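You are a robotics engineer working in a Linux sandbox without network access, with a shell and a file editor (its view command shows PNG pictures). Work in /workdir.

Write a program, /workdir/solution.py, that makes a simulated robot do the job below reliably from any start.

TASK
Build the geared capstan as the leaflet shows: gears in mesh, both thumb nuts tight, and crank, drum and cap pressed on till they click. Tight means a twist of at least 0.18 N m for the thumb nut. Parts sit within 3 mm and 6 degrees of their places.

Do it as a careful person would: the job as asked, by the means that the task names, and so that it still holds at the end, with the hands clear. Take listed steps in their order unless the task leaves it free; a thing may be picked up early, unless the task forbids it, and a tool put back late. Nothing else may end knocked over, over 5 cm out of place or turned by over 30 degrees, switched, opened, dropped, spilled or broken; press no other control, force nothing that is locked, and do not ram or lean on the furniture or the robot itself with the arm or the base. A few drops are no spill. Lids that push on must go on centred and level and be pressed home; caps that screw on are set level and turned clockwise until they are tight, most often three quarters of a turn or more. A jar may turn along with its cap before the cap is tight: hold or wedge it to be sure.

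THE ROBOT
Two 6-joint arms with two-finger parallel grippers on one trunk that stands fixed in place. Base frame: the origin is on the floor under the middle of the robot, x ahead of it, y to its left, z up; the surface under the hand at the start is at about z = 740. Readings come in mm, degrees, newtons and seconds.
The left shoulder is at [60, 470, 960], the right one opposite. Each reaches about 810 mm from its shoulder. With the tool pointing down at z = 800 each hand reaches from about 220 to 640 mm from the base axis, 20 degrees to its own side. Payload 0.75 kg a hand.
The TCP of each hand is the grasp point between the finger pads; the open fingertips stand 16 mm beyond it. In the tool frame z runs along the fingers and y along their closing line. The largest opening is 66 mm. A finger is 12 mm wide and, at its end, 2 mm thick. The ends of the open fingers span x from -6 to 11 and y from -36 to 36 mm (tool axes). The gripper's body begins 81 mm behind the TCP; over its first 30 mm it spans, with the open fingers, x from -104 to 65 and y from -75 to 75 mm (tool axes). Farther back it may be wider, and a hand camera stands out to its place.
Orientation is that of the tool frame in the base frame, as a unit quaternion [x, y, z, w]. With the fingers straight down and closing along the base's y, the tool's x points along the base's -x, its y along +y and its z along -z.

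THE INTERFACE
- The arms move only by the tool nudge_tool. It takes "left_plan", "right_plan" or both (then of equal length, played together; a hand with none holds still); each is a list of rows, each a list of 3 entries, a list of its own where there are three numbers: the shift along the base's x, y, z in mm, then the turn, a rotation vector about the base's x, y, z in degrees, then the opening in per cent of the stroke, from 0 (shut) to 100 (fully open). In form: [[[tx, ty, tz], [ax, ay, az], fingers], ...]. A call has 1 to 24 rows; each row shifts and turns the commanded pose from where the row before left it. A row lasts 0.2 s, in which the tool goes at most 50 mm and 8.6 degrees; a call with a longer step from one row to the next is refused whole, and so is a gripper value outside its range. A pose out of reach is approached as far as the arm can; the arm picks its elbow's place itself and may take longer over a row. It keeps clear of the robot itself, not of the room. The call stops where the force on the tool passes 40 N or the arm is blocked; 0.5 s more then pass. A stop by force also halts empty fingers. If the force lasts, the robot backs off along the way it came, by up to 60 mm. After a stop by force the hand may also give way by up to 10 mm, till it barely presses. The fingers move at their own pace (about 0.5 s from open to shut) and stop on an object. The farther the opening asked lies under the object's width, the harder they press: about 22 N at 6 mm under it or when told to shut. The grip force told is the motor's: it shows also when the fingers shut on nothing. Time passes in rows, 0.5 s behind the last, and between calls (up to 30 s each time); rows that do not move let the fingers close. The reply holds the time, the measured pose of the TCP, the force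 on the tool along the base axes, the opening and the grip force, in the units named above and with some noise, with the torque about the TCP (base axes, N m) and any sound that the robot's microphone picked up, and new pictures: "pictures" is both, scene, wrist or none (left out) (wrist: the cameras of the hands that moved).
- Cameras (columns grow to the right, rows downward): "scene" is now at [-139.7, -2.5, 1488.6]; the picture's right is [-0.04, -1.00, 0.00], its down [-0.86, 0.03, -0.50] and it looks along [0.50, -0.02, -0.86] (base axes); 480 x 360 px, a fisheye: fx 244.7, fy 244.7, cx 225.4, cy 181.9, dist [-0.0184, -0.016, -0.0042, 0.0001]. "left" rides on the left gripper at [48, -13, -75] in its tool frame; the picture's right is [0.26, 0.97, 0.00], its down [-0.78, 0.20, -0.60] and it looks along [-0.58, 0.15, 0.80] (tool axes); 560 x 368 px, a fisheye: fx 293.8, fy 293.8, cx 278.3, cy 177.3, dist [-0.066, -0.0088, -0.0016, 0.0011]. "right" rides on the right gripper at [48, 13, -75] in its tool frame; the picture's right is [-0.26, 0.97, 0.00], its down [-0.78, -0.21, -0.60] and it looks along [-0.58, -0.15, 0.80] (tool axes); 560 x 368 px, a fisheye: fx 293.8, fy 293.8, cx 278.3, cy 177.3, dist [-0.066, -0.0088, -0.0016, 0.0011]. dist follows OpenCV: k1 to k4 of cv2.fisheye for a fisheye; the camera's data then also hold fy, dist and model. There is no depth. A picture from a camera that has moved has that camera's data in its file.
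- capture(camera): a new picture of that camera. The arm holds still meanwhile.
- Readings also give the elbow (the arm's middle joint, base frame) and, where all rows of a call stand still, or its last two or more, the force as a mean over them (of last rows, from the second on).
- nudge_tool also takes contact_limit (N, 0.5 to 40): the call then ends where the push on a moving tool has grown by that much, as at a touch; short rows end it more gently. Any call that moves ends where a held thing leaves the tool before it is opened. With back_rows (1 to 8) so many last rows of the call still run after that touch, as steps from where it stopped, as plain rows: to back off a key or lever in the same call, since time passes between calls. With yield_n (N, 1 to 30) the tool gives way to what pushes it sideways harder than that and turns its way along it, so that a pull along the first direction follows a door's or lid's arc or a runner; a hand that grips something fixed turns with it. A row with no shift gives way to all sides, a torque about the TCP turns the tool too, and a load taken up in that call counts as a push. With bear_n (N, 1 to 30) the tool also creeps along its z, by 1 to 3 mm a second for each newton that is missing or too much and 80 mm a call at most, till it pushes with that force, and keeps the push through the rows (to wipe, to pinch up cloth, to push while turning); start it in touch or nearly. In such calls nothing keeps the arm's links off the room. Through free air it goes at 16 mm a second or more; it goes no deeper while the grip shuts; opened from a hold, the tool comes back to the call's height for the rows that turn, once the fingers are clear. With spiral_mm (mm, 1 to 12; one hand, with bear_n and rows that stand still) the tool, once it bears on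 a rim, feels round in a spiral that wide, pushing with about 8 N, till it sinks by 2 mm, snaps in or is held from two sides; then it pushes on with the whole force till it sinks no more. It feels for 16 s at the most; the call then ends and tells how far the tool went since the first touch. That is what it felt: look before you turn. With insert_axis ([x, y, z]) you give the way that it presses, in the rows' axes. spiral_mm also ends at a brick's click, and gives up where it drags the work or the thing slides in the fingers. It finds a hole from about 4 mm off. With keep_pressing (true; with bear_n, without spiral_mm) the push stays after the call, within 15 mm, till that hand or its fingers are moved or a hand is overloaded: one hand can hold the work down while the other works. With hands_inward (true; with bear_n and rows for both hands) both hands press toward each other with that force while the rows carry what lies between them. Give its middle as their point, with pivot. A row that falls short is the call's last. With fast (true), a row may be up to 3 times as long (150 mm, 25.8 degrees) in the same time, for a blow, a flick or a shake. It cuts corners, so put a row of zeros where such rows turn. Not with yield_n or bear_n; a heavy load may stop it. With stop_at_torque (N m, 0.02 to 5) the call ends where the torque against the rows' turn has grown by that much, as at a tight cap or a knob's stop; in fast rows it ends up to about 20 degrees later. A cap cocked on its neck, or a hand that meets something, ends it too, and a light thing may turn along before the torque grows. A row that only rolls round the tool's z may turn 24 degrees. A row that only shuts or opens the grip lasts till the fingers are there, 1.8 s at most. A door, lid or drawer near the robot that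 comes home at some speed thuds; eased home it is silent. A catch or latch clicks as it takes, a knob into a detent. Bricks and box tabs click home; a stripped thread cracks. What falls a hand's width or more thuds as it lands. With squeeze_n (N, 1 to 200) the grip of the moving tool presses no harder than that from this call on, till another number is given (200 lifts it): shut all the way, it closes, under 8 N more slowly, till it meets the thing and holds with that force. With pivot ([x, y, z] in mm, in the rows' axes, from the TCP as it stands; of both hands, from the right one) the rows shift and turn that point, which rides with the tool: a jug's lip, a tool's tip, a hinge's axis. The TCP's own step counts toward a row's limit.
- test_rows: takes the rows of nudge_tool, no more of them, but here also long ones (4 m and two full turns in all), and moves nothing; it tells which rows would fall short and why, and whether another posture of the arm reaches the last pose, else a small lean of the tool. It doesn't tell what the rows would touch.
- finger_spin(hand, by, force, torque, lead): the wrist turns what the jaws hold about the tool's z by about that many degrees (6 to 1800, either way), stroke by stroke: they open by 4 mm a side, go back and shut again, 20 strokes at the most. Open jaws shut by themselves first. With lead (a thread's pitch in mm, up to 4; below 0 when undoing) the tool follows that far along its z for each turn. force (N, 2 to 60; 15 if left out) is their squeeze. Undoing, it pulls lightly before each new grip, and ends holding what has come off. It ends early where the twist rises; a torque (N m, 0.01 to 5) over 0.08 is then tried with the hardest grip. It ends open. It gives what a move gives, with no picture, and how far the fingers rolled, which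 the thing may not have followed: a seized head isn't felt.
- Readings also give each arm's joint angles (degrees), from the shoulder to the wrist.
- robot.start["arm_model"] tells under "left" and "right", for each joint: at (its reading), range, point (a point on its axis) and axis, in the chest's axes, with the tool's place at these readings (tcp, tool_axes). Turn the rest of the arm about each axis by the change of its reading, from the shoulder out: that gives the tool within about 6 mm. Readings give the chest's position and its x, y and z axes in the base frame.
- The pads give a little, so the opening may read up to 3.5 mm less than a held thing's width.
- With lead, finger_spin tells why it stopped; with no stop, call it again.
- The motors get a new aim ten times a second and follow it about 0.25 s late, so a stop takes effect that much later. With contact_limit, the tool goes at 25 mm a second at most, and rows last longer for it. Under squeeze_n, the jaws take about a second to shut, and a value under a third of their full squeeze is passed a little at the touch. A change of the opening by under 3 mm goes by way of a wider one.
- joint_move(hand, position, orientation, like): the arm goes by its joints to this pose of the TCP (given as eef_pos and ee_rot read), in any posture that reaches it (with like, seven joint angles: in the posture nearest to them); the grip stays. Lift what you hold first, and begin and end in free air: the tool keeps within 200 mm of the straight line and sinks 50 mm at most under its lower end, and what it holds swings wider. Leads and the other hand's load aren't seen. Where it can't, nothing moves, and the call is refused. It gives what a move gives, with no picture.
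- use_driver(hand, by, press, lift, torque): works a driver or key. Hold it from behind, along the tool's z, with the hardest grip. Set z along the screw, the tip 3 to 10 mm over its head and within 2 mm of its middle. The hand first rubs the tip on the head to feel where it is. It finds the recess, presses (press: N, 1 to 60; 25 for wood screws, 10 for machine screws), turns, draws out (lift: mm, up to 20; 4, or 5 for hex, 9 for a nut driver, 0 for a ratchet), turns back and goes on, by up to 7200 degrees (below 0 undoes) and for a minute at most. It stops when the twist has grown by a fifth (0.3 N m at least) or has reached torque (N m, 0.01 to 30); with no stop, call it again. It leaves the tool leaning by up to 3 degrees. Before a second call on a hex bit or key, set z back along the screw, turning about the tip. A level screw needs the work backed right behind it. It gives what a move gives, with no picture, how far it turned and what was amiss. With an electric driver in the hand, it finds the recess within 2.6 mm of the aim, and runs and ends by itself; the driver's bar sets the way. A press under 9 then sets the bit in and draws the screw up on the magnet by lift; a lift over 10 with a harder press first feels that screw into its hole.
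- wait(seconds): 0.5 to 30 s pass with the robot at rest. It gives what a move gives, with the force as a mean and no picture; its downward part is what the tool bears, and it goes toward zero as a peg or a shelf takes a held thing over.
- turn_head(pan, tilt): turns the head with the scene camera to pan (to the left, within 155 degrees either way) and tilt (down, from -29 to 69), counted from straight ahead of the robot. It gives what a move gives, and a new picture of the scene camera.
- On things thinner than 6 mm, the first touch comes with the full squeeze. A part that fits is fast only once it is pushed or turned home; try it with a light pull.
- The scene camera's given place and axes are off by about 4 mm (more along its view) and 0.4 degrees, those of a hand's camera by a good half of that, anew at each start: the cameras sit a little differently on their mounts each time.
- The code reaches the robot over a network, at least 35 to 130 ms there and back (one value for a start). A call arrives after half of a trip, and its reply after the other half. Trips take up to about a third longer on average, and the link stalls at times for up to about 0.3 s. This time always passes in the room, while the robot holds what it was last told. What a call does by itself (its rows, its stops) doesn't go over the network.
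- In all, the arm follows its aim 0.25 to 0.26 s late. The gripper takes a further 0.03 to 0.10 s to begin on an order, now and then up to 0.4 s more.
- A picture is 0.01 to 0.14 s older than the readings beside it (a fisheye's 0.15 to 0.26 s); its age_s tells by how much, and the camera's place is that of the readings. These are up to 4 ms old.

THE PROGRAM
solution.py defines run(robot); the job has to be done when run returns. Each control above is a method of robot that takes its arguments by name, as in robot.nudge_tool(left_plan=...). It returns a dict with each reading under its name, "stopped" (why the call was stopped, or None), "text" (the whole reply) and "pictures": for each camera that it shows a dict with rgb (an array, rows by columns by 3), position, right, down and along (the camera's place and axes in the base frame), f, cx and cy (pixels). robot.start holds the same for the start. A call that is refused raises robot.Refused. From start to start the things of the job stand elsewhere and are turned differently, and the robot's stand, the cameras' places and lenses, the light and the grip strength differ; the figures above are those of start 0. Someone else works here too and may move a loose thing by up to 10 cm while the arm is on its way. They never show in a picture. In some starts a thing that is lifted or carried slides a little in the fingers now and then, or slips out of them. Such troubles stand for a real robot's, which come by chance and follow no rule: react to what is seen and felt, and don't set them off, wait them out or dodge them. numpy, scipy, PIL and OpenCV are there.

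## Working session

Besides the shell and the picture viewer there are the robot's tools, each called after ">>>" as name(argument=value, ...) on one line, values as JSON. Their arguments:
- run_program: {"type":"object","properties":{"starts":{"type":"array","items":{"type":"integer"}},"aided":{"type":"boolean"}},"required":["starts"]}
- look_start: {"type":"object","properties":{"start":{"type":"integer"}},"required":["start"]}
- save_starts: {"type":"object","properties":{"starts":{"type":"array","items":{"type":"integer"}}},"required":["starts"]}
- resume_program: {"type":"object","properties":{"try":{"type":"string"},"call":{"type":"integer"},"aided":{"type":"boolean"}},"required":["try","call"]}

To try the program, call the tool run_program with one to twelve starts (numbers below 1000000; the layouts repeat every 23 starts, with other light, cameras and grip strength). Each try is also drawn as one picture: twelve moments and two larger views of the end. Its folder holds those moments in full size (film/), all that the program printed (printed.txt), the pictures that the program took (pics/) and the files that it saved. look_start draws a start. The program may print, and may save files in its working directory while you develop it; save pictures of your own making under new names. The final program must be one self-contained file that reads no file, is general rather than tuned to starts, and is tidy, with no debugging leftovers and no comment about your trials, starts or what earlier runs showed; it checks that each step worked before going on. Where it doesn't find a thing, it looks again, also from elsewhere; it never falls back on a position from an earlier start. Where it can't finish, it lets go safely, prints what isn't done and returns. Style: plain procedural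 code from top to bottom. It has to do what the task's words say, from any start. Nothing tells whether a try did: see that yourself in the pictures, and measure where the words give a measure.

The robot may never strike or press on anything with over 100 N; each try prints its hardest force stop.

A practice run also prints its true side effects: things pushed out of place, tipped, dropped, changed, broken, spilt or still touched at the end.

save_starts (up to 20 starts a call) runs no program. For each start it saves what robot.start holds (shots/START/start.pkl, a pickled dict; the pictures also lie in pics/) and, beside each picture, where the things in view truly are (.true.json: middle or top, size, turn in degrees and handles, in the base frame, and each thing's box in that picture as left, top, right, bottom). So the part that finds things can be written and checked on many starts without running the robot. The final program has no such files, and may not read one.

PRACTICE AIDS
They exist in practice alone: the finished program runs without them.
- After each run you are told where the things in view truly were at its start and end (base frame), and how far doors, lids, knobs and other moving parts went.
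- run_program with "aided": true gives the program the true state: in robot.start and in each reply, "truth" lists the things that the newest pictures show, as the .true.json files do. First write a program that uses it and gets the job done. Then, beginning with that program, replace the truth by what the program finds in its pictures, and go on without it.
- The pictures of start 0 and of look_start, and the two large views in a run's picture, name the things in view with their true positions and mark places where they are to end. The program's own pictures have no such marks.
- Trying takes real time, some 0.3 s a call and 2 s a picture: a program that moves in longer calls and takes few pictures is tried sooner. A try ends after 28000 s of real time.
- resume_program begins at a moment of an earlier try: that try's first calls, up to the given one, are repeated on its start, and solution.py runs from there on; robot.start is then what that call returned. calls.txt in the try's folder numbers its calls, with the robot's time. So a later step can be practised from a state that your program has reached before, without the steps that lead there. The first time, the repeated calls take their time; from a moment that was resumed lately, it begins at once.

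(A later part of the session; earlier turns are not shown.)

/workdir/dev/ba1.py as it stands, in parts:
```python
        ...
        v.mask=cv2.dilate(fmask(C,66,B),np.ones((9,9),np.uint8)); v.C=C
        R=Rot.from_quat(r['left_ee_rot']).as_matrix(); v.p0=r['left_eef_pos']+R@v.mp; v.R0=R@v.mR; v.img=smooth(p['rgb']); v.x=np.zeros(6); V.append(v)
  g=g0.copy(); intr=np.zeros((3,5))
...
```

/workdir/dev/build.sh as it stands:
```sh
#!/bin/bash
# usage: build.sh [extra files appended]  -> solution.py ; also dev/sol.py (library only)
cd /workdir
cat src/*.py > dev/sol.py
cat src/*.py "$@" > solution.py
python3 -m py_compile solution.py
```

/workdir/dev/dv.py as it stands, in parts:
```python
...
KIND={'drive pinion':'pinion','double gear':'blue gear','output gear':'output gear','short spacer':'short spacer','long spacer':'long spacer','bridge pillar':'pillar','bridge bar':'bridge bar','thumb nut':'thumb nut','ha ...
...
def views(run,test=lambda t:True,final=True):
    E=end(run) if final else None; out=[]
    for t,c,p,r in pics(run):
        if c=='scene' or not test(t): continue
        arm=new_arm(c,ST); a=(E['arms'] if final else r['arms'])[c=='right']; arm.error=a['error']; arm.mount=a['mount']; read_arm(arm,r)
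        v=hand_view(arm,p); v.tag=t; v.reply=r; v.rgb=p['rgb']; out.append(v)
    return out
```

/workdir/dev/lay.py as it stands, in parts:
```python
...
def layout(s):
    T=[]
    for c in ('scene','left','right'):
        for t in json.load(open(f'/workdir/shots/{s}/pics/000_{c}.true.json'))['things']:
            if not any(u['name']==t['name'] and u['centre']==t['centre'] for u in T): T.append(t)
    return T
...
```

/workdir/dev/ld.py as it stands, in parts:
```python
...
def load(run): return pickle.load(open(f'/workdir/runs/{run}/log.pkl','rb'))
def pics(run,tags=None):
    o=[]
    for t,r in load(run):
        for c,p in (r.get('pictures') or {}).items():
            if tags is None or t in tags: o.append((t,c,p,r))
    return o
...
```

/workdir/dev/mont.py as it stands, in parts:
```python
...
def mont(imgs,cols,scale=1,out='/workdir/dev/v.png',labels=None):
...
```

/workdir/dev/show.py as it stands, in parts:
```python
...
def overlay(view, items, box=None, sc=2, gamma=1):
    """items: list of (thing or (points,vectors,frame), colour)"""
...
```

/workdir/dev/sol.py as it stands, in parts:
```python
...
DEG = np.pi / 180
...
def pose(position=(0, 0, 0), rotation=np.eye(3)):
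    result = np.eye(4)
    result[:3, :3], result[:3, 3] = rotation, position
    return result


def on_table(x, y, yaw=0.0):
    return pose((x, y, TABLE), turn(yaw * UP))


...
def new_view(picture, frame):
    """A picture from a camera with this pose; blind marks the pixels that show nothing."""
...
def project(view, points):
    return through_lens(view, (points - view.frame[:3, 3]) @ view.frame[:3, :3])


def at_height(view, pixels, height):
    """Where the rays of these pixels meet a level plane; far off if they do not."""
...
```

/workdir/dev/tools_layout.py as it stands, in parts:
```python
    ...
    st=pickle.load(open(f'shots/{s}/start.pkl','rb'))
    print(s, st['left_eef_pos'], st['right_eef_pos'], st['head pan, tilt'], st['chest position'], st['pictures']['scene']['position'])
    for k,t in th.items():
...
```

```bash
cd /workdir; cat dev/x_common.py dev/x_ins.py dev/sc0.py dev/dv.py dev/show.py dev/mont.py dev/ld.py
```

```text
# ======== dev only
import pickle, time, copy
np.set_printoptions(precision=2, suppress=True, linewidth=170)
def dev_job(robot):
    job = Record(robot=robot, arms=[new_arm(n, robot.start) for n in ("left", "right")], tag='', LOG=[], truth={}, n=0)
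    out = open('notes.txt', 'w')
    def note(*a): print('[%d]' % job.n, *[round(x, 2) if isinstance(x, float) else x for x in a], file=out, flush=True)
    def log(control, arguments, reply):
        job.n += 1
        job.LOG.append((job.tag, dict(reply, control=control, arguments=arguments, n=job.n, arms=[dict(error=a.error.copy(), mount=a.mount.copy(), lag=a.lag.copy()) for a in job.arms])))
    job.note, job.log = note, log
    return job
def truths(reply):
    return [t for t in reply.get('truth') or []]
def dump(job, **extra):
    pickle.dump(job.LOG, open('log.pkl', 'wb'))
    pickle.dump(dict(arms=[dict(vars(a), held=None) for a in job.arms], plate=job.plate.frame, **extra), open('end.pkl', 'wb'))
def merged(*replies):
    T = []
    for r in replies:
        T += [t for t in truths(r) if not any(u['name'] == t['name'] and length(np.subtract(u['centre'], t['centre'])) < 5 for u in T)]
    return T
KIND={'drive pinion':'pinion','double gear':'blue gear','output gear':'output gear','short spacer':'short spacer','long spacer':'long spacer','bridge pillar':'pillar','bridge bar':'bridge bar','thumb nut':'thumb nut','hand crank':'crank','capstan drum':'drum','drum cap':'cap','capstan bedplate':'bedplate','capstan leaflet':'leaflet'}
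D6 = np.r_[1, 1, 1, DEG, DEG, DEG]
def checkpoint(job):
    state = {k: v for k, v in vars(job).items() if k not in ('robot', 'note', 'log', 'LOG')}
    pickle.dump(state, open('state_%d.pkl' % job.n, 'wb')); job.note('checkpoint')
def restore(robot, path):
    job = dev_job(robot); vars(job).update(pickle.load(open(path, 'rb')))
    for arm in job.arms: read_arm(arm, robot.start)
    return job
def aided_start(robot):
    job = dev_job(robot); job.things, job.clutter = [], []
    for arm in job.arms:
        move(job, arm, pose(arm.shoulder + [210, -30 * arm.side, 70], tool_axes(0)), 35)
    job.tag = 'scene'
    r = play(job, job.arms[0], [row(job.arms[0])], pictures='scene')
    T = job.T = merged(robot.start, r); n = 0
    for t in T:
        if t['name'] in KIND:
            k = KIND[t['name']]
            if k == 'blue gear':
                n += 1; k = k if n == 1 else 'yellow gear'
            job.things.append(Record(name=k, frame=on_table(*t['centre'][:2], (t['yaw'] + 90) * DEG), seat=None))
        else: job.clutter.append((*t['centre'][:2], np.hypot(*t['size'][:2]) / 2, t['size'][2]))
    job.plate = named(job, 'bedplate')[0]
    if not named(job, 'leaflet'): job.things.append(Record(name='leaflet', frame=job.plate.frame @ pose((275, 40, 0))))
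    job.tag = 'cal'
    calibrate(job)
    checkpoint(job)
    return job
def named(job, name): return [t for t in job.things if t.name == name]
def true_of(reply, part):
    c = [t for t in truths(reply) if KIND.get(t['name']) == part.name.replace('yellow', 'blue')]
    t = min(c, key=lambda t: length(t['centre'][:2] - part.frame[:2, 3])) if c else None
    return t and (t['centre'], t['foot_top_z'], t['tilt'], t['yaw'])
def say(job, arm, reply, what, target=None):
    t = true_tool(arm)
    job.note(what, 'foot' if target is not None else 'tcp', (carry(inverse(target), (t @ arm.grip)[:3, 3]) if target is not None else t[:3, 3]), 'F', reply[arm.name + '_wrist_force'], 'w', arm.width, reply['stopped'] or '')
def aided_more(job):
    job.builder = job.arms[0]
    c = job.plate.frame[:3, 3]
    job.table_spots = np.array([(x, y, TABLE) for x in np.arange(c[0] - 195, 700, 12) for y in np.arange(-300, c[1] + 420, 12)])
    for t in job.things: t.seat = getattr(t, 'seat', None)
    if length(named(job, 'blue gear')[0].frame[:2, 3] - job.builder.shoulder[:2]) > length(named(job, 'yellow gear')[0].frame[:2, 3] - job.builder.shoulder[:2]):
        a, b = named(job, 'blue gear')[0], named(job, 'yellow gear')[0]; a.name, b.name = b.name, a.name
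def local(job, part): return carry(inverse(job.plate.frame), part.frame[:3, 3])
def tell(job, arm, r, what):
    extra = [l for l in r['text'].split('\n') if not l.startswith(('left_', 'right_', 'chest', 'head', 'clock', 'left joints', 'truth', 'stopped'))]
    job.note(what, 't', r['clock'], local(job, arm.held) if arm.held else true_tool(arm)[:3, 3], 'F', r[arm.name + '_wrist_force'], 'M', r[arm.name + '_moment'], 'w', arm.width, (r['stopped'] or '')[:100], str(extra)[:300])
def fetch(job, part):
    L = job.builder
    for attempt in range(2):
        try:
            bring(job, part); make_way(job, L)
            pick_up(job, L, part); break
        except Lost as e:
            job.note('LOST', e); t = true_of(job.LOG[-1][1], part)
            if t is None:
                for a in job.arms: park(job, a)
                t = true_of(play(job, L, [row(L)], pictures='scene'), part)
            part.frame = on_table(*t[0][:2], (t[3] + 90) * DEG)
def run(robot):
    if 1: job = restore(robot, '/workdir/runs/014_start0/state_126.pkl')
    else:
        job = aided_start(robot); aided_more(job); job.step = 0
    L = job.builder
    try:
        if job.step == 0 and not L.held: job.tag = 'drag'; draw_plate_near(job)
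        while job.step < len(STEPS):
            name, y, tip, seat = STEPS[job.step]
            job.tag = name; job.note('=====', name)
            if not L.held:
                part = min([t for t in named(job, name) if t.seat is None], key=lambda t: length(t.frame[:3, 3] - L.shoulder))
                fetch(job, part)
                line_up(job, L, y, tip); checkpoint(job)
            part = L.held
            job.note('lined', local(job, part))
            seek_pin(job, L, y, tip)
            if name == 'thumb nut':
                checkpoint(job)
                r = call(job, 'finger_spin', hand='left', by=1800, torque=0.25, lead=1); tell(job, L, r, 'spin')
            else: job.note('down', slide_down(job, L, seat, 4 * DEG))
            if name in ('crank', 'drum', 'cap'):
                checkpoint(job)
                for f in (10, 15, 20, 25): tell(job, L, bear(job, L, true_tool(L), f), 'press')
            part.seat = inverse(job.plate.frame) @ part.frame; part.seat = pose((0, y, seat), turn(yaw_of(part.seat) * UP))
            move(job, L, true_tool(L), touching=True)
            L.held = None; put_plate(job, job.plate.frame)
            r = set_opening(job, L, GRIPS[name][0] + 12); tell(job, L, r, 'open')
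            move(job, L, above(L, true_tool(L)), 12)
            look(job, L); job.note(true_of(job.LOG[-1][1], part))
            job.step += 1; checkpoint(job)
    finally:
        dump(job)
from dv import *
import sys,lay,sol
ims=[]
for run in sys.argv[1:]:
    p=[p for t,c,p,r in pics(run) if c=='scene'][0]
    class R:
        Refused=KeyError
        def turn_head(s,**k): return dict(pictures=dict(scene=p))
    job=Record(robot=R(),log=lambda *a:0,note=print,plate=Record(name='bedplate',frame=None),things=[])
    t0=time.time()
    try: read_scene(job)
    except Trouble as e: print(e); continue
    T={t['name']:t for t in lay.layout(int(run.split('start')[1])%23)}
    print(run,round(time.time()-t0,1),'plate err',job.plate.frame[:2,3]-T['capstan bedplate']['centre'][:2] if 'capstan bedplate' in T else 0,round(yaw_of(job.plate.frame)/DEG,1),'leaflet err',(job.things[0].frame[:2,3]-T['capstan leaflet']['centre'][:2],round(yaw_of(job.things[0].frame)/DEG-90-T['capstan leaflet']['yaw'],1)) if 'capstan leaflet' in T else 0)
    v=head_view(job,0,0); c=cv2.findContours(job.table.astype(np.uint8),0,1)[0][0][:,0]
    ims.append(cv2.rotate(overlay(v,[(job.plate,(0,0,255)),(job.things[0],(255,0,0)),((GRID[c[:,1],c[:,0]],None,pose()),(0,255,0))],sc=1.6),cv2.ROTATE_180)[30:420])
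mont(ims,2)
from show import *; from ld import *
import pickle,time
np.set_printoptions(precision=2,suppress=True,linewidth=170)
ST=pickle.load(open('/workdir/shots/8/start.pkl','rb'))
KIND={'drive pinion':'pinion','double gear':'blue gear','output gear':'output gear','short spacer':'short spacer','long spacer':'long spacer','bridge pillar':'pillar','bridge bar':'bridge bar','thumb nut':'thumb nut','hand crank':'crank','capstan drum':'drum','drum cap':'cap','capstan bedplate':'bedplate'}
def end(run): return pickle.load(open(f'/workdir/runs/{run}/end.pkl','rb'))
def views(run,test=lambda t:True,final=True):
    E=end(run) if final else None; out=[]
    for t,c,p,r in pics(run):
        if c=='scene' or not test(t): continue
        arm=new_arm(c,ST); a=(E['arms'] if final else r['arms'])[c=='right']; arm.error=a['error']; arm.mount=a['mount']; read_arm(arm,r)
        v=hand_view(arm,p); v.tag=t; v.reply=r; v.rgb=p['rgb']; out.append(v)
    return out
import numpy as np, cv2
from sol import *
from mont import mont
def overlay(view, items, box=None, sc=2, gamma=1):
    """items: list of (thing or (points,vectors,frame), colour)"""
    im=np.clip(255*(view.image[...,::-1]/255)**gamma,0,255).astype(np.uint8).copy()
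    im[view.blind]=(im[view.blind]*0.8+np.array([0,0,25])).astype(np.uint8)
    im=cv2.resize(im,None,fx=sc,fy=sc,interpolation=cv2.INTER_CUBIC)
    for it,col in items:
        if isinstance(it,tuple): p,v,f=it
        else: p,v=outline(view,it); f=it.frame
        for u in project(view,carry(f,p)):
            if np.all(np.abs(u)<2000): cv2.circle(im,tuple(np.round(((u+.5)*sc-.5)*16).astype(int)),10,col,-1,cv2.LINE_AA,4)
    if box is not None:
        c,h=box; c=np.round(np.array(c)*sc).astype(int); h=int(h*sc)
        im=cv2.copyMakeBorder(im,h,h,h,h,0); c=np.clip(c,0,[im.shape[1]-2*h,im.shape[0]-2*h]); im=im[c[1]:c[1]+2*h,c[0]:c[0]+2*h]
    return cv2.rotate(im,cv2.ROTATE_180)
import sys,cv2,numpy as np
def mont(imgs,cols,scale=1,out='/workdir/dev/v.png',labels=None):
    ims=[]
    for k,i in enumerate(imgs):
        if isinstance(i,str): i=cv2.imread(i)
        i=cv2.resize(i,None,fx=scale,fy=scale,interpolation=cv2.INTER_CUBIC if scale>1 else cv2.INTER_AREA)
        if labels: cv2.putText(i,str(labels[k]),(4,14),0,0.45,(0,255,255),1,cv2.LINE_AA)
        ims.append(i)
    H=max(i.shape[0] for i in ims); W=max(i.shape[1] for i in ims)
    rows=(len(ims)+cols-1)//cols
    o=np.zeros((rows*H,cols*W,3),np.uint8)
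    for k,i in enumerate(ims): o[k//cols*H:k//cols*H+i.shape[0],k%cols*W:k%cols*W+i.shape[1]]=i
    cv2.imwrite(out,o)
import pickle,numpy as np,cv2
def load(run): return pickle.load(open(f'/workdir/runs/{run}/log.pkl','rb'))
def pics(run,tags=None):
    o=[]
    for t,r in load(run):
        for c,p in (r.get('pictures') or {}).items():
            if tags is None or t in tags: o.append((t,c,p,r))
    return o
def bgr(p,rot=True):
    i=np.ascontiguousarray(p['rgb'][...,::-1])
    return cv2.rotate(i,cv2.ROTATE_180) if rot else i
```

```bash
cd /workdir; dev/build.sh; cd dev; python3 sc0.py 009_start0 009_start6 011_start9 011_start2; cat lay.py | head -30
```

```text
scene 0.99499375 [445. 105.] 0.0
009_start0 0.4 plate err [-2.99  3.38] 0.2 leaflet err (array([-34.85,  -0.68]), np.float64(0.3))
scene 0.98245615 [555. 205.] 0.0
009_start6 0.4 plate err [5.74 2.38] -0.3 leaflet err 0
scene 0.99655545 [460. 105.] 0.0
011_start9 0.4 plate err [11.32  1.98] -0.8 leaflet err 0
scene 0.9987484 [450. 100.] 0.0
011_start2 0.4 plate err [3.76 1.26] -0.7 leaflet err 0
import json,glob,pickle
from dv import *
def layout(s):
    T=[]
    for c in ('scene','left','right'):
        for t in json.load(open(f'/workdir/shots/{s}/pics/000_{c}.true.json'))['things']:
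            if not any(u['name']==t['name'] and u['centre']==t['centre'] for u in T): T.append(t)
    return T
if __name__=='__main__':
  for s in range(23):
    T=layout(s); pl=[t for t in T if 'bedplate' in t['name']]; lf=[t for t in T if 'capstan leaflet' in t['name']]
    P=[t for t in T if t['name'] in KIND and 'bedplate' not in t['name']]
    d=[(min(np.hypot(t['centre'][0]-60,t['centre'][1]-y) for y in (470,-470)),t['name'].split()[-1][:5]) for t in P]
    b=[t for t in T if t['name']=='bridge bar']
    print(s,len(P),pl and pl[0]['centre'][:2],'leaf',lf and (lf[0]['centre'][:2],lf[0]['yaw']),'bar',b and (b[0]['centre'][:2],b[0]['yaw']),[(int(a),n) for a,n in sorted(d)[::-1] if a>640])
```

View /workdir/dev/v.png

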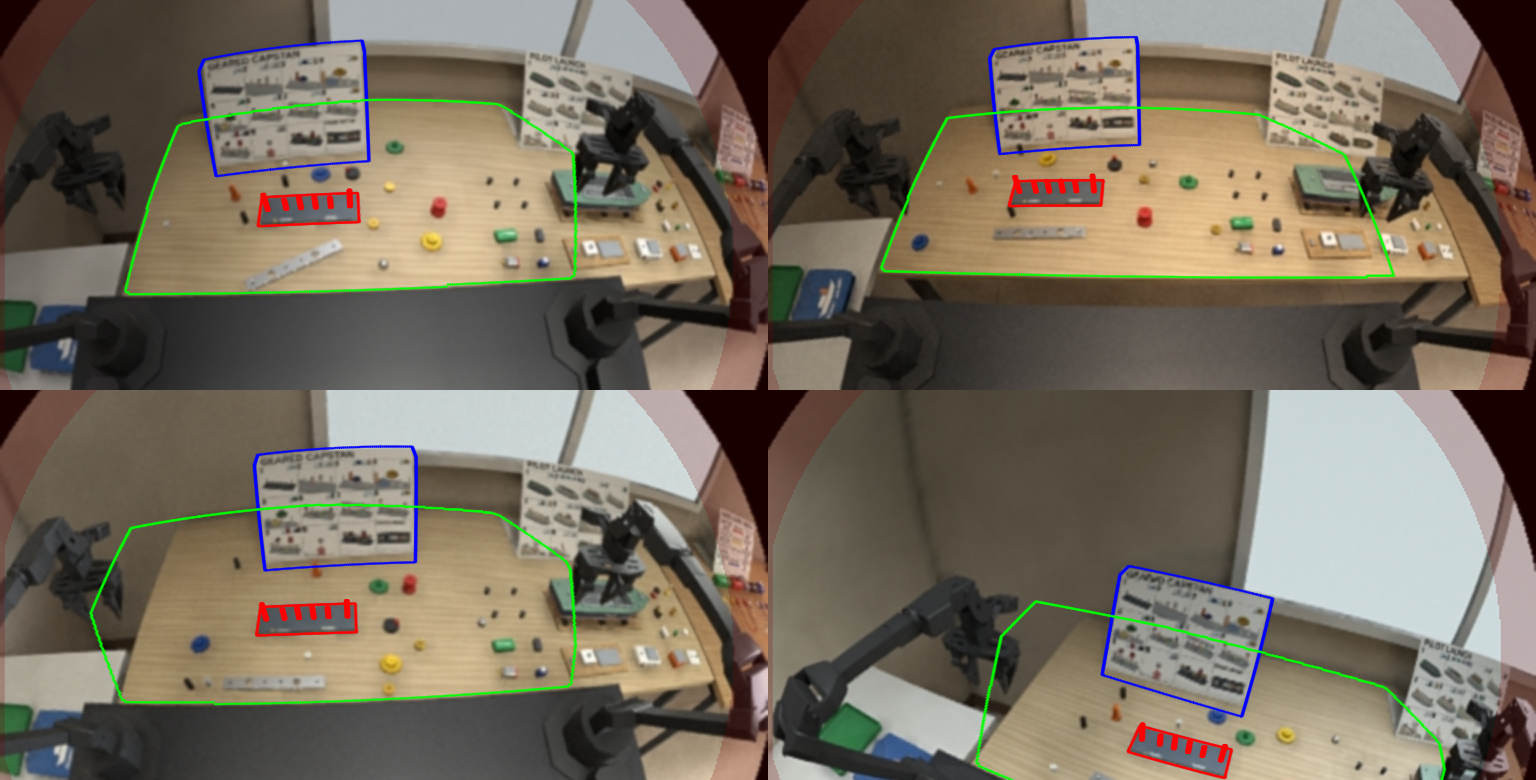

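```bash
cd /workdir/dev; cat > lf0.py <<'E'
from dv import *
import lay,sol
for s in range(23):
    st=pickle.load(open(f'/workdir/shots/{s}/start.pkl','rb'))
    T=lay.layout(s); pl=[t for t in T if 'bedplate' in t['name']]
    P=[t for t in T if t['name'] in KIND and 'bedplate' not in t['name']]
    d=pl and max(np.hypot(*np.subtract(t['centre'],pl[0]['centre'])[:2]) for t in P)
    print(s,st['left_eef_pos'],st['right_eef_pos'],st.get('head pan, tilt'),d and round(d),min(t['centre'][0] for t in P), max(t.get('tilt',0) for t in P))
V=views('009_start0')
T={t['name']:t for t in lay.layout(0)}
print(T['capstan leaflet'])
t=T['capstan leaflet']; ims=[]
for i,v in enumerate(V):
    a=Record(name='leaflet',frame=on_table(*t['centre'][:2],(t['yaw']+90)*DEG)); b=Record(name='leaflet',frame=on_table(t['centre'][0]-35,t['centre'][1],(t['yaw']+90)*DEG))
    if v.tag!='cal' or i in (0,2): ims.append(overlay(v,[(a,(0,0,255)),(b,(255,0,0))],sc=1))
mont(ims[:12],3,0.9)
E
python3 lf0.py
```

```text
0 [388.3, 152.4, 978.7] [277.4, -80.3, 1074.2] [-2.1, 59.9] 382 281.0 0
1 [365.4, 202.3, 1010.8] [344.8, -70.2, 992.0] [13.7, 41.9] 437 253.0 0
2 [348.3, 232.2, 1041.6] [338.6, -98.5, 1024.3] [19.6, 39.1] 430 238.0 0
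3 [379.9, 267.3, 1030.7] [341.1, -88.9, 1002.0] [0.3, 34.1] 393 255.0 0
4 [401.6, 287.8, 977.9] [276.8, -80.9, 1078.2] [-17.8, 55.3] 365 280.0 0
5 [339.1, 245.7, 1045.7] [346.6, -60.7, 1013.3] [18.7, 38.8] 419 280.0 0
6 [381.4, 248.3, 974.9] [284.5, -48.4, 1074.4] [0.9, 57.4] 420 387.0 0
7 [321.1, 328.9, 1030.1] [286.5, 12.5, 948.1] [11.8, 68.8] 396 246.0 0
8 [325.0, 138.6, 1036.4] [277.5, -80.1, 1047.9] [13.9, 68.7] 434 271.0 0
9 [322.4, 145.5, 1004.3] [334.3, -113.4, 998.0] [-2.7, 56.6] 432 244.0 0
10 [379.8, 174.0, 986.7] [272.8, -95.1, 1054.6] [25.3, 45.0] 367 243.0 0
11 [362.3, 207.8, 1039.2] [324.8, -137.5, 1004.2] [0.9, 32.3] 377 300.0 0
12 [345.1, 235.9, 1023.8] [285.9, -32.7, 1052.9] [29.2, 40.5] 398 320.0 0
13 [371.4, 191.3, 1013.1] [275.1, -85.5, 1064.4] [29.9, 56.5] 369 265.0 0
14 [358.4, 214.6, 1010.3] [324.8, -137.3, 1013.1] [25.2, 68.8] 440 305.0 0
15 [380.4, 295.6, 1013.6] [279.4, -69.4, 1048.1] [31.4, 40.4] 384 263.0 0
16 [397.7, 218.9, 1006.4] [341.1, -86.9, 977.2] [1.9, 42.1] 387 251.0 0
17 [268.0, 111.0, 1061.5] [264.5, -115.9, 1075.2] [-1.6, 67.4] 404 264.0 0
18 [366.4, 254.2, 1049.2] [348.5, -46.4, 1001.6] [-4.1, 54.7] 415 286.0 0
19 [363.3, 206.9, 1031.0] [332.8, -115.8, 1030.7] [1.9, 35.5] 429 310.0 0
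20 [302.0, 185.2, 1077.2] [337.7, -99.4, 1002.8] [14.9, 38.6] 399 287.0 0
21 [305.5, 179.2, 1060.6] [277.5, -79.3, 1060.5] [-0.6, 39.0] 426 303.0 0
22 [360.3, 212.1, 1028.8] [345.4, -68.1, 970.5] [5.3, 68.8] 391 298.0 0
{'name': 'capstan leaflet', 'centre': [724.0, 166.0, 873.0], 'size': [420.0, 193.0, 265.0], 'yaw': -87.0, 'tilt': 0, 'foot_top_z': [740.0, 1005.0], 'box': [119, 46, 229, 125]}
```

View /workdir/dev/v.png

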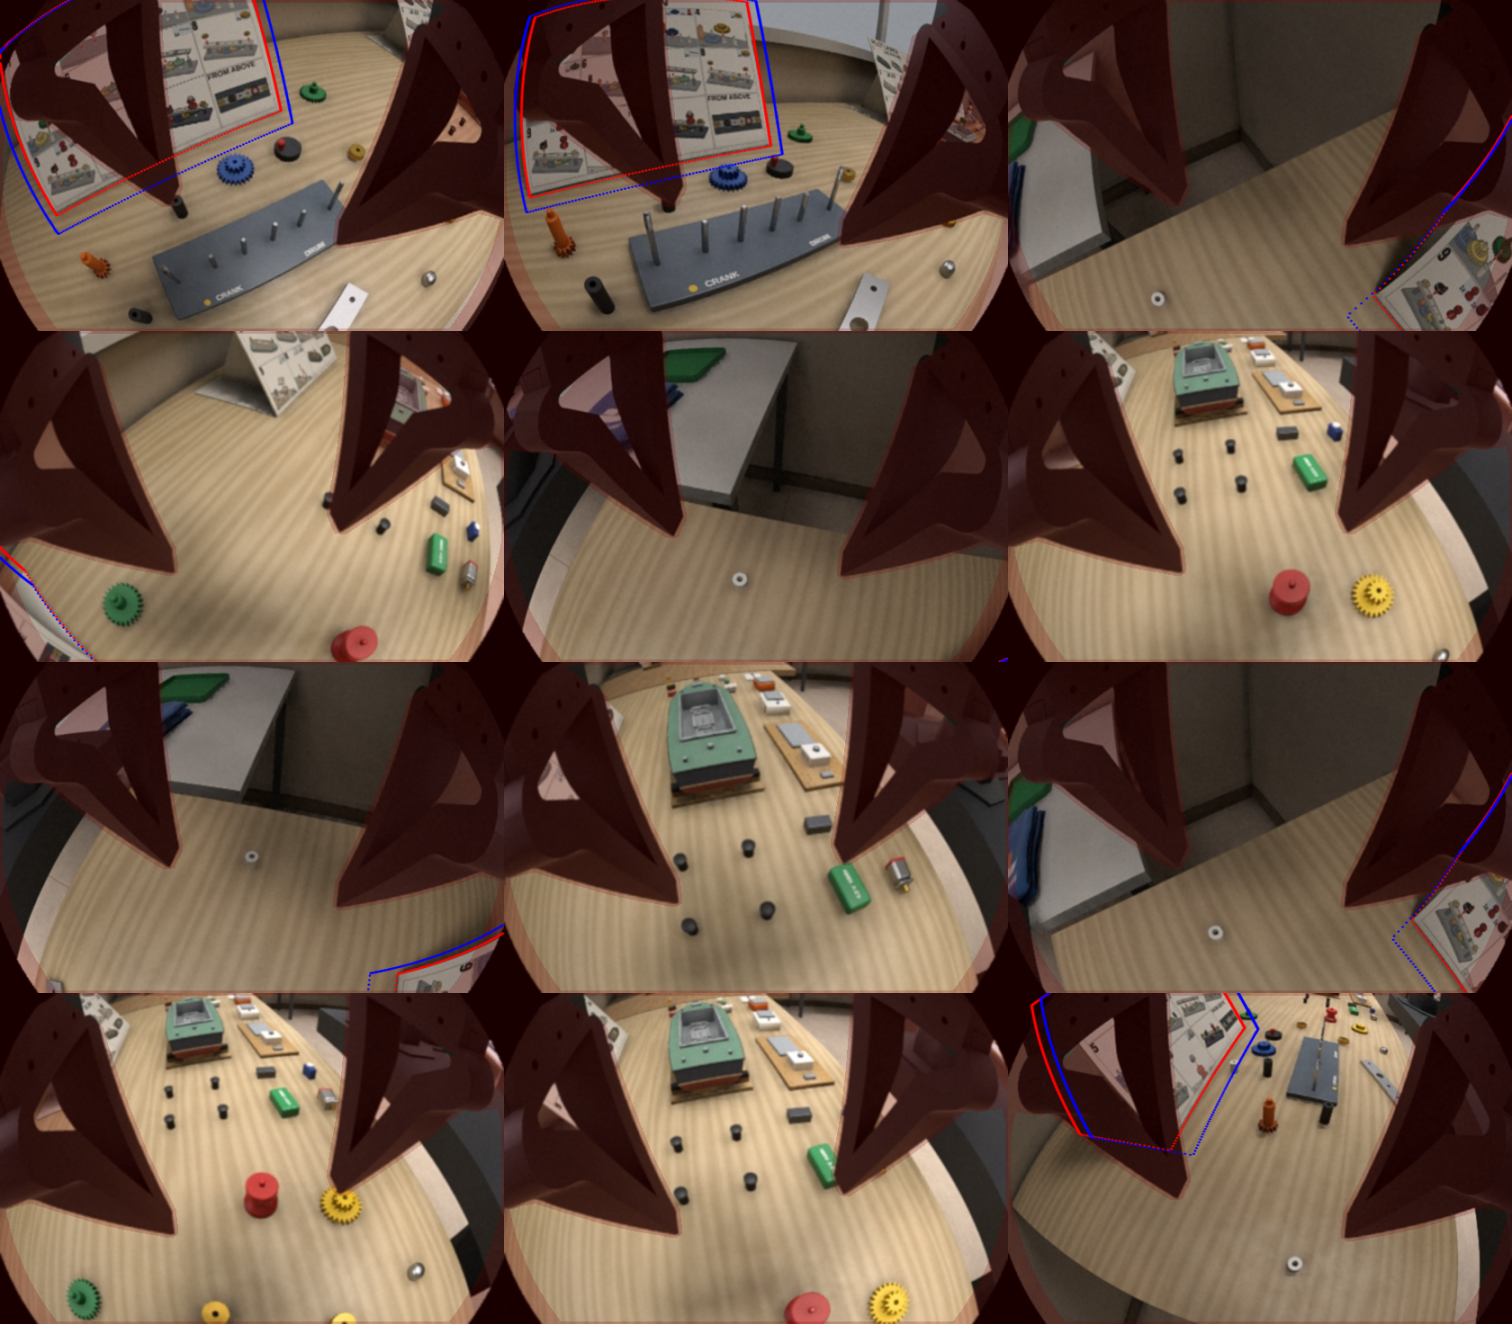

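```bash
cd /workdir/dev; cat > st0.py <<'E'
from dv import *
import lay,sol
V=views('009_start0')+views('011_start9',lambda t:t=='cal')
p=[p for t,c,p,r in pics('009_start0') if c=='scene'][0]
axes = np.transpose([p[a] for a in ("right", "down", "along")])
H=new_view(p, pose(p["position"], Rotation.from_matrix(axes).as_matrix()))
print(p['position'])
im=H.image.mean(-1)
for col in (200,250,300):
    c=im[:,col]; r=[i for i in range(200,300) if c[i]>110][-1]
    print(col,r,[at_height(H,[col,r],z) for z in (740,790,833,860)])
ims=[]
sc=[(-(project(v,np.array([[170,y,800] for y in range(-400,500,50)]))-v.middle).__abs__().max(1).min(),i) for i,v in enumerate(V)]
for _,i in sorted(sc)[::-1][:3]+[(0,None)]:
    v=V[i] if i is not None else H
    L=[((np.array([[x,y,z] for y in range(-550,560,10)]),None,pose()),c) for x,z,c in ((172,833,(0,0,255)),(200,790,(0,255,0)))]
    ims.append(overlay(v,L,sc=1.3,gamma=0.6))
mont(ims,2)
E
python3 st0.py
```

```text
[-139.7   -2.5 1488.6]
200 201 [array([222.35,  70.64, 740.  ]), array([198.17,  65.76, 790.  ]), array([177.37,  61.56, 833.  ]), array([164.31,  58.92, 860.  ])]
250 299 [array([-110.27,  -76.72,  740.  ]), array([-112.23,  -71.76,  790.  ]), array([-113.92,  -67.5 ,  833.  ]), array([-114.98,  -64.82,  860.  ])]
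300 299 [array([-126.9 , -230.77,  740.  ]), array([-127.75, -215.52,  790.  ]), array([-128.49, -202.41,  833.  ]), array([-128.95, -194.17,  860.  ])]
```

View /workdir/dev/v.png

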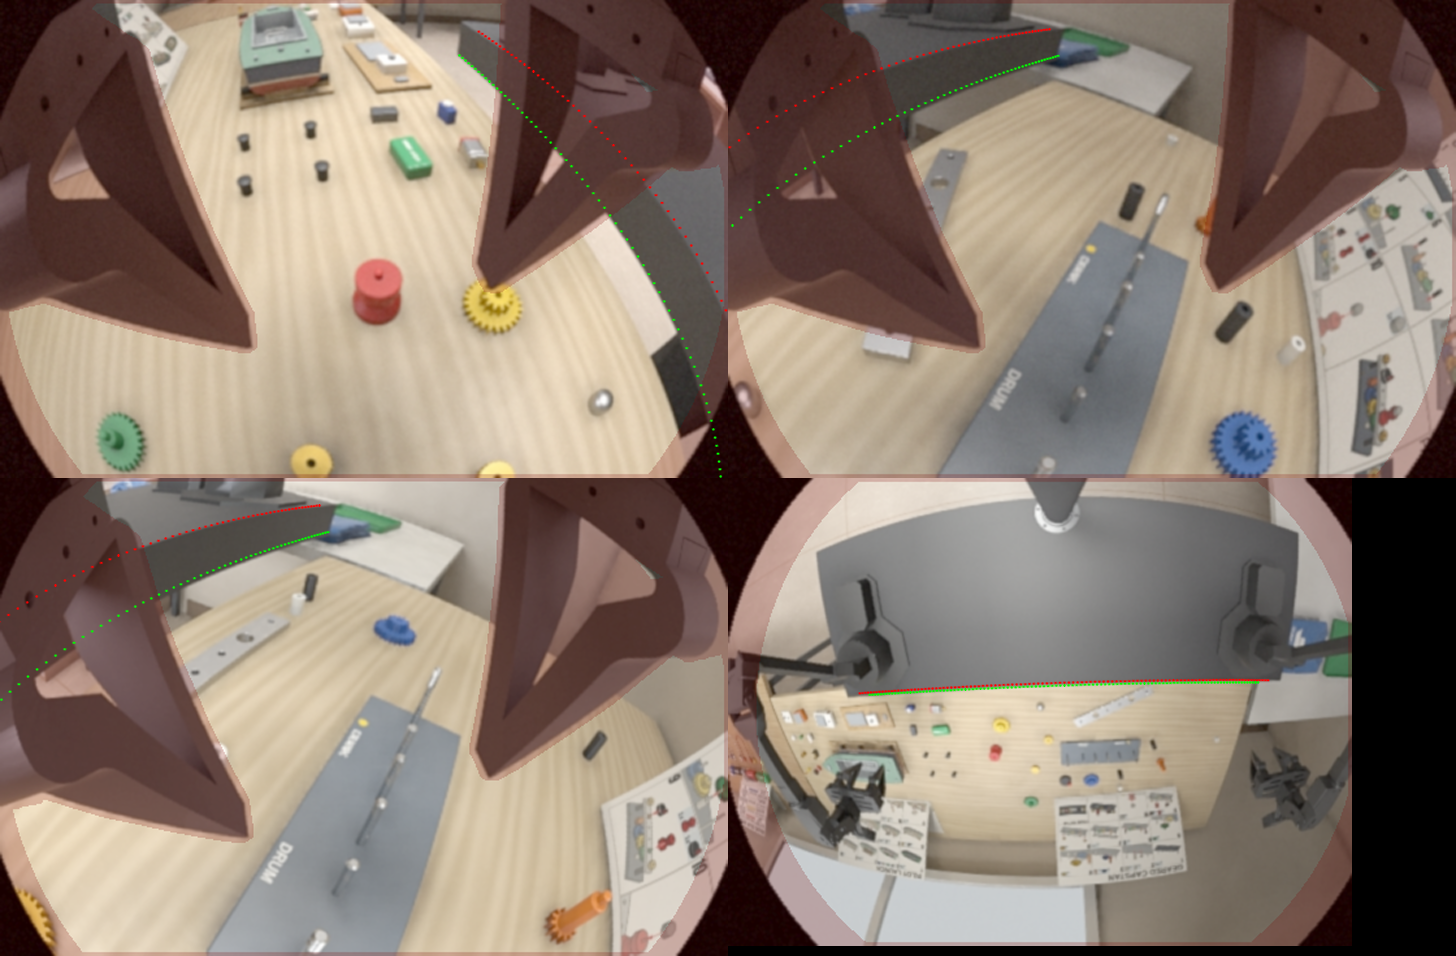

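```bash
cd /workdir; cat dev/x_j.py; cut -c1-260 runs/021_start0/notes.txt | head -60; sed -n 1,40p runs/021_start0/printed.txt
```

```text
def run(robot):
    job = restore(robot, '/workdir/runs/017_start0/state_344.pkl'); L = job.builder
    def truth():
        r = play(job, L, [row(L)], pictures='wrist')
        return [(t['yaw'], t['foot_top_z'][0]) for t in merged(r) if 'nut' in t['name'] and t['centre'][1] > 150], [(t['centre'][:2], t['yaw']) for t in merged(r) if 'bedplate' in t['name']]
    def show(r, what, tr=True):
        t = inverse(job.plate.frame) @ true_tool(L)
        job.note(what, 'q6', L.joints[5] / DEG, 'pad', carry(t, [2.5, 0, 10]), 'M', r['left_moment'], 'w', L.width, (r['stopped'] or '')[:60], [l for l in r['text'].split('\n') if l.startswith('heard')], truth() if tr else '')
    axis = carry(job.plate.frame, [-0.4, 100.6, 0]); L.held = None; L.opening = 0
    def at(heading):
        R = tool_axes(heading); return pose(axis + 57.5 * UP - R @ [2.5, 0, 16], R)
    def roll(by, stride, **o):
        h = heading_of(true_tool(L)); n = int(np.ceil(abs(by) / stride))
        return steer(job, L, [readings_for(L, at(h - by * DEG * (i + 1) / n)) for i in range(n)], touching=True, **o)
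    def regrip(q6):
        set_opening(job, L, 38); roll(q6 - L.joints[5] / DEG, 8); settle(job, L, at(heading_of(true_tool(L))), (0, 0, 10)); show(set_opening(job, L, 0), 'shut')
    try:
        regrip(-150)
        show(roll(220, 8), 'turn')
        regrip(-100)
        h = heading_of(true_tool(L)); q0 = L.joints[5]
        for k in range(1, 46):
            r = steer(job, L, [readings_for(L, at(h - 2.5 * k * DEG))] * 2, touching=True)
            job.note(2.5 * k, 'lag', 2.5 * k - (L.joints[5] - q0) / DEG, 'M', r['left_moment'], 'F', r['left_wrist_force'], L.width, truth()[0] if k % 3 == 0 else '')
    finally: dump(job)
[352] shut q6 -148.84 pad [-0.36 99.68 63.85] M [0.02, 0.17, -0.04] w 25.0  [] ([(171.0, 796.0)], [([426.0, 108.0], -99.0)])
[355] turn q6 70.92 pad [ -1.14 102.79  63.05] M [0.23, 0.01, 0.07] w 25.0  [] ([(-50.0, 795.0)], [([426.0, 108.0], -100.0)])
[362] shut q6 -99.81 pad [ -0.59 101.78  63.35] M [-0.18, -0.19, 0.06] w 25.0  [] ([(-50.0, 795.0)], [([426.0, 108.0], -100.0)])
[363] 2.5 lag -0.18 M [0.05, 0.32, 0.16] F [-6.9, 5.0, 4.7] 25.0 
[364] 5.0 lag -0.0 M [0.04, 0.03, 0.15] F [-7.2, 5.9, 3.7] 25.0 
[366] 7.5 lag 0.25 M [0.08, -0.07, 0.05] F [-7.9, 5.8, 0.2] 25.0 [(-57.0, 795.0)]
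[367] 10.0 lag 0.03 M [0.27, 0.11, 0.06] F [-1.4, 2.3, -3.1] 25.0 
[368] 12.5 lag 0.36 M [0.18, 0.39, 0.15] F [-1.7, 2.5, -0.3] 25.0 
[370] 15.0 lag 0.7 M [-0.02, 0.06, 0.16] F [-8.2, 7.0, 1.0] 25.0 [(-64.0, 795.0)]
[371] 17.5 lag 0.42 M [-0.02, 0.06, 0.16] F [-9.7, 7.7, 2.1] 25.0 
[372] 20.0 lag 0.52 M [0.1, 0.2, 0.12] F [-5.6, 4.3, 3.1] 25.0 
[374] 22.5 lag 0.55 M [0.16, 0.2, 0.12] F [-5.2, 5.7, 2.9] 25.0 [(-72.0, 795.0)]
[375] 25.0 lag 0.58 M [-0.01, -0.06, 0.12] F [-9.9, 7.3, 0.2] 25.0 
[376] 27.5 lag 0.58 M [-0.04, -0.07, 0.17] F [-9.1, 6.5, 2.1] 25.0 
[378] 30.0 lag 0.62 M [0.01, 0.08, 0.15] F [-9.0, 7.6, 3.2] 25.0 [(-79.0, 795.0)]
[379] 32.5 lag 0.47 M [-0.06, -0.11, 0.1] F [-9.2, 7.4, 2.7] 25.0 
[380] 35.0 lag 0.61 M [-0.16, -0.23, 0.13] F [-11.0, 7.5, 2.3] 25.0 
[382] 37.5 lag 0.28 M [0.31, 0.12, 0.07] F [-7.6, 6.3, 4.5] 25.0 [(-87.0, 795.0)]
[383] 40.0 lag 0.62 M [-0.01, 0.04, 0.16] F [-7.8, 7.1, 3.4] 25.0 
[384] 42.5 lag 0.58 M [-0.17, -0.14, 0.12] F [-12.1, 9.5, 2.4] 25.0 
[386] 45.0 lag 0.2 M [0.2, -0.08, 0.07] F [-10.8, 8.2, 3.6] 25.0 [(-94.0, 795.0)]
[387] 47.5 lag 0.03 M [-0.02, -0.02, 0.13] F [-7.7, 5.7, 3.8] 25.0 
[388] 50.0 lag -0.12 M [0.0, -0.12, 0.11] F [-7.4, 4.9, 2.6] 25.0 
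[390] 52.5 lag 0.18 M [0.05, -0.01, 0.14] F [-7.1, 6.1, 2.2] 25.0 [(-102.0, 795.0)]
[391] 55.0 lag 0.04 M [0.11, 0.12, 0.13] F [-7.1, 5.6, 3.3] 25.0 
[392] 57.5 lag 0.14 M [0.05, -0.02, 0.16] F [-7.0, 4.8, 1.6] 25.0 
[394] 60.0 lag 0.09 M [0.14, 0.18, 0.16] F [-1.2, 1.2, -2.3] 25.0 [(-109.0, 795.0)]
[395] 62.5 lag 0.17 M [0.12, 0.06, 0.13] F [-7.4, 5.4, 1.3] 25.0 
[396] 65.0 lag -0.07 M [0.05, -0.02, 0.12] F [-7.6, 6.0, 2.4] 25.0 
[398] 67.5 lag 0.21 M [0.06, -0.13, 0.13] F [-4.7, 4.3, -0.4] 25.0 [(-117.0, 795.0)]
[399] 70.0 lag -0.13 M [0.31, 0.16, 0.09] F [1.1, -0.1, -1.0] 25.0 
[400] 72.5 lag 0.19 M [0.15, 0.09, 0.17] F [-7.4, 5.6, 1.6] 25.0 
[402] 75.0 lag 0.17 M [0.12, -0.03, 0.13] F [-8.3, 5.8, 1.4] 25.0 [(-124.0, 795.0)]
[403] 77.5 lag 0.31 M [0.04, -0.06, 0.17] F [-7.5, 6.0, 1.9] 25.0 
[404] 80.0 lag -0.05 M [0.04, -0.17, 0.11] F [-2.5, 2.8, -8.3] 25.0 
[406] 82.5 lag -0.25 M [0.06, -0.24, 0.1] F [-1.7, 2.1, -9.5] 25.0 [(-132.0, 795.0)]
[407] 85.0 lag 0.28 M [0.21, 0.12, 0.15] F [-1.9, 1.8, -2.6] 25.0 
[408] 87.5 lag 0.28 M [0.14, 0.15, 0.21] F [3.5, -1.2, -6.2] 25.0 
[410] 90.0 lag 0.28 M [-0.02, -0.16, 0.21] F [-8.3, 6.6, -0.2] 25.0 [(-139.0, 795.0)]
[411] 92.5 lag 0.79 M [-0.01, -0.13, 0.22] F [-6.1, 5.7, -2.5] 25.0 
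[412] 95.0 lag 0.47 M [0.16, 0.22, 0.22] F [5.9, -3.1, -3.2] 25.0 
[414] 97.5 lag 1.02 M [0.0, 0.16, 0.25] F [12.0, -7.6, -4.8] 25.0 [(-143.0, 795.0)]
[415] 100.0 lag 0.71 M [0.02, -0.16, 0.17] F [2.9, -1.6, -6.7] 24.7 
[416] 102.5 lag 1.01 M [-0.15, -0.1, 0.23] F [-5.5, 4.1, -5.8] 24.7 
[418] 105.0 lag 0.97 M [-0.06, 0.03, 0.25] F [-1.7, 1.6, -6.9] 24.5 [(-144.0, 795.0)]
[419] 107.5 lag 0.6 M [0.06, -0.21, 0.18] F [-11.7, 7.0, 2.6] 24.5 
[420] 110.0 lag 0.55 M [0.27, 0.07, 0.21] F [5.8, -4.0, -3.4] 24.5 
[422] 112.5 lag 0.42 M [0.19, 0.04, 0.26] F [2.6, -2.5, -3.0] 24.5 [(-150.0, 795.0)]
```

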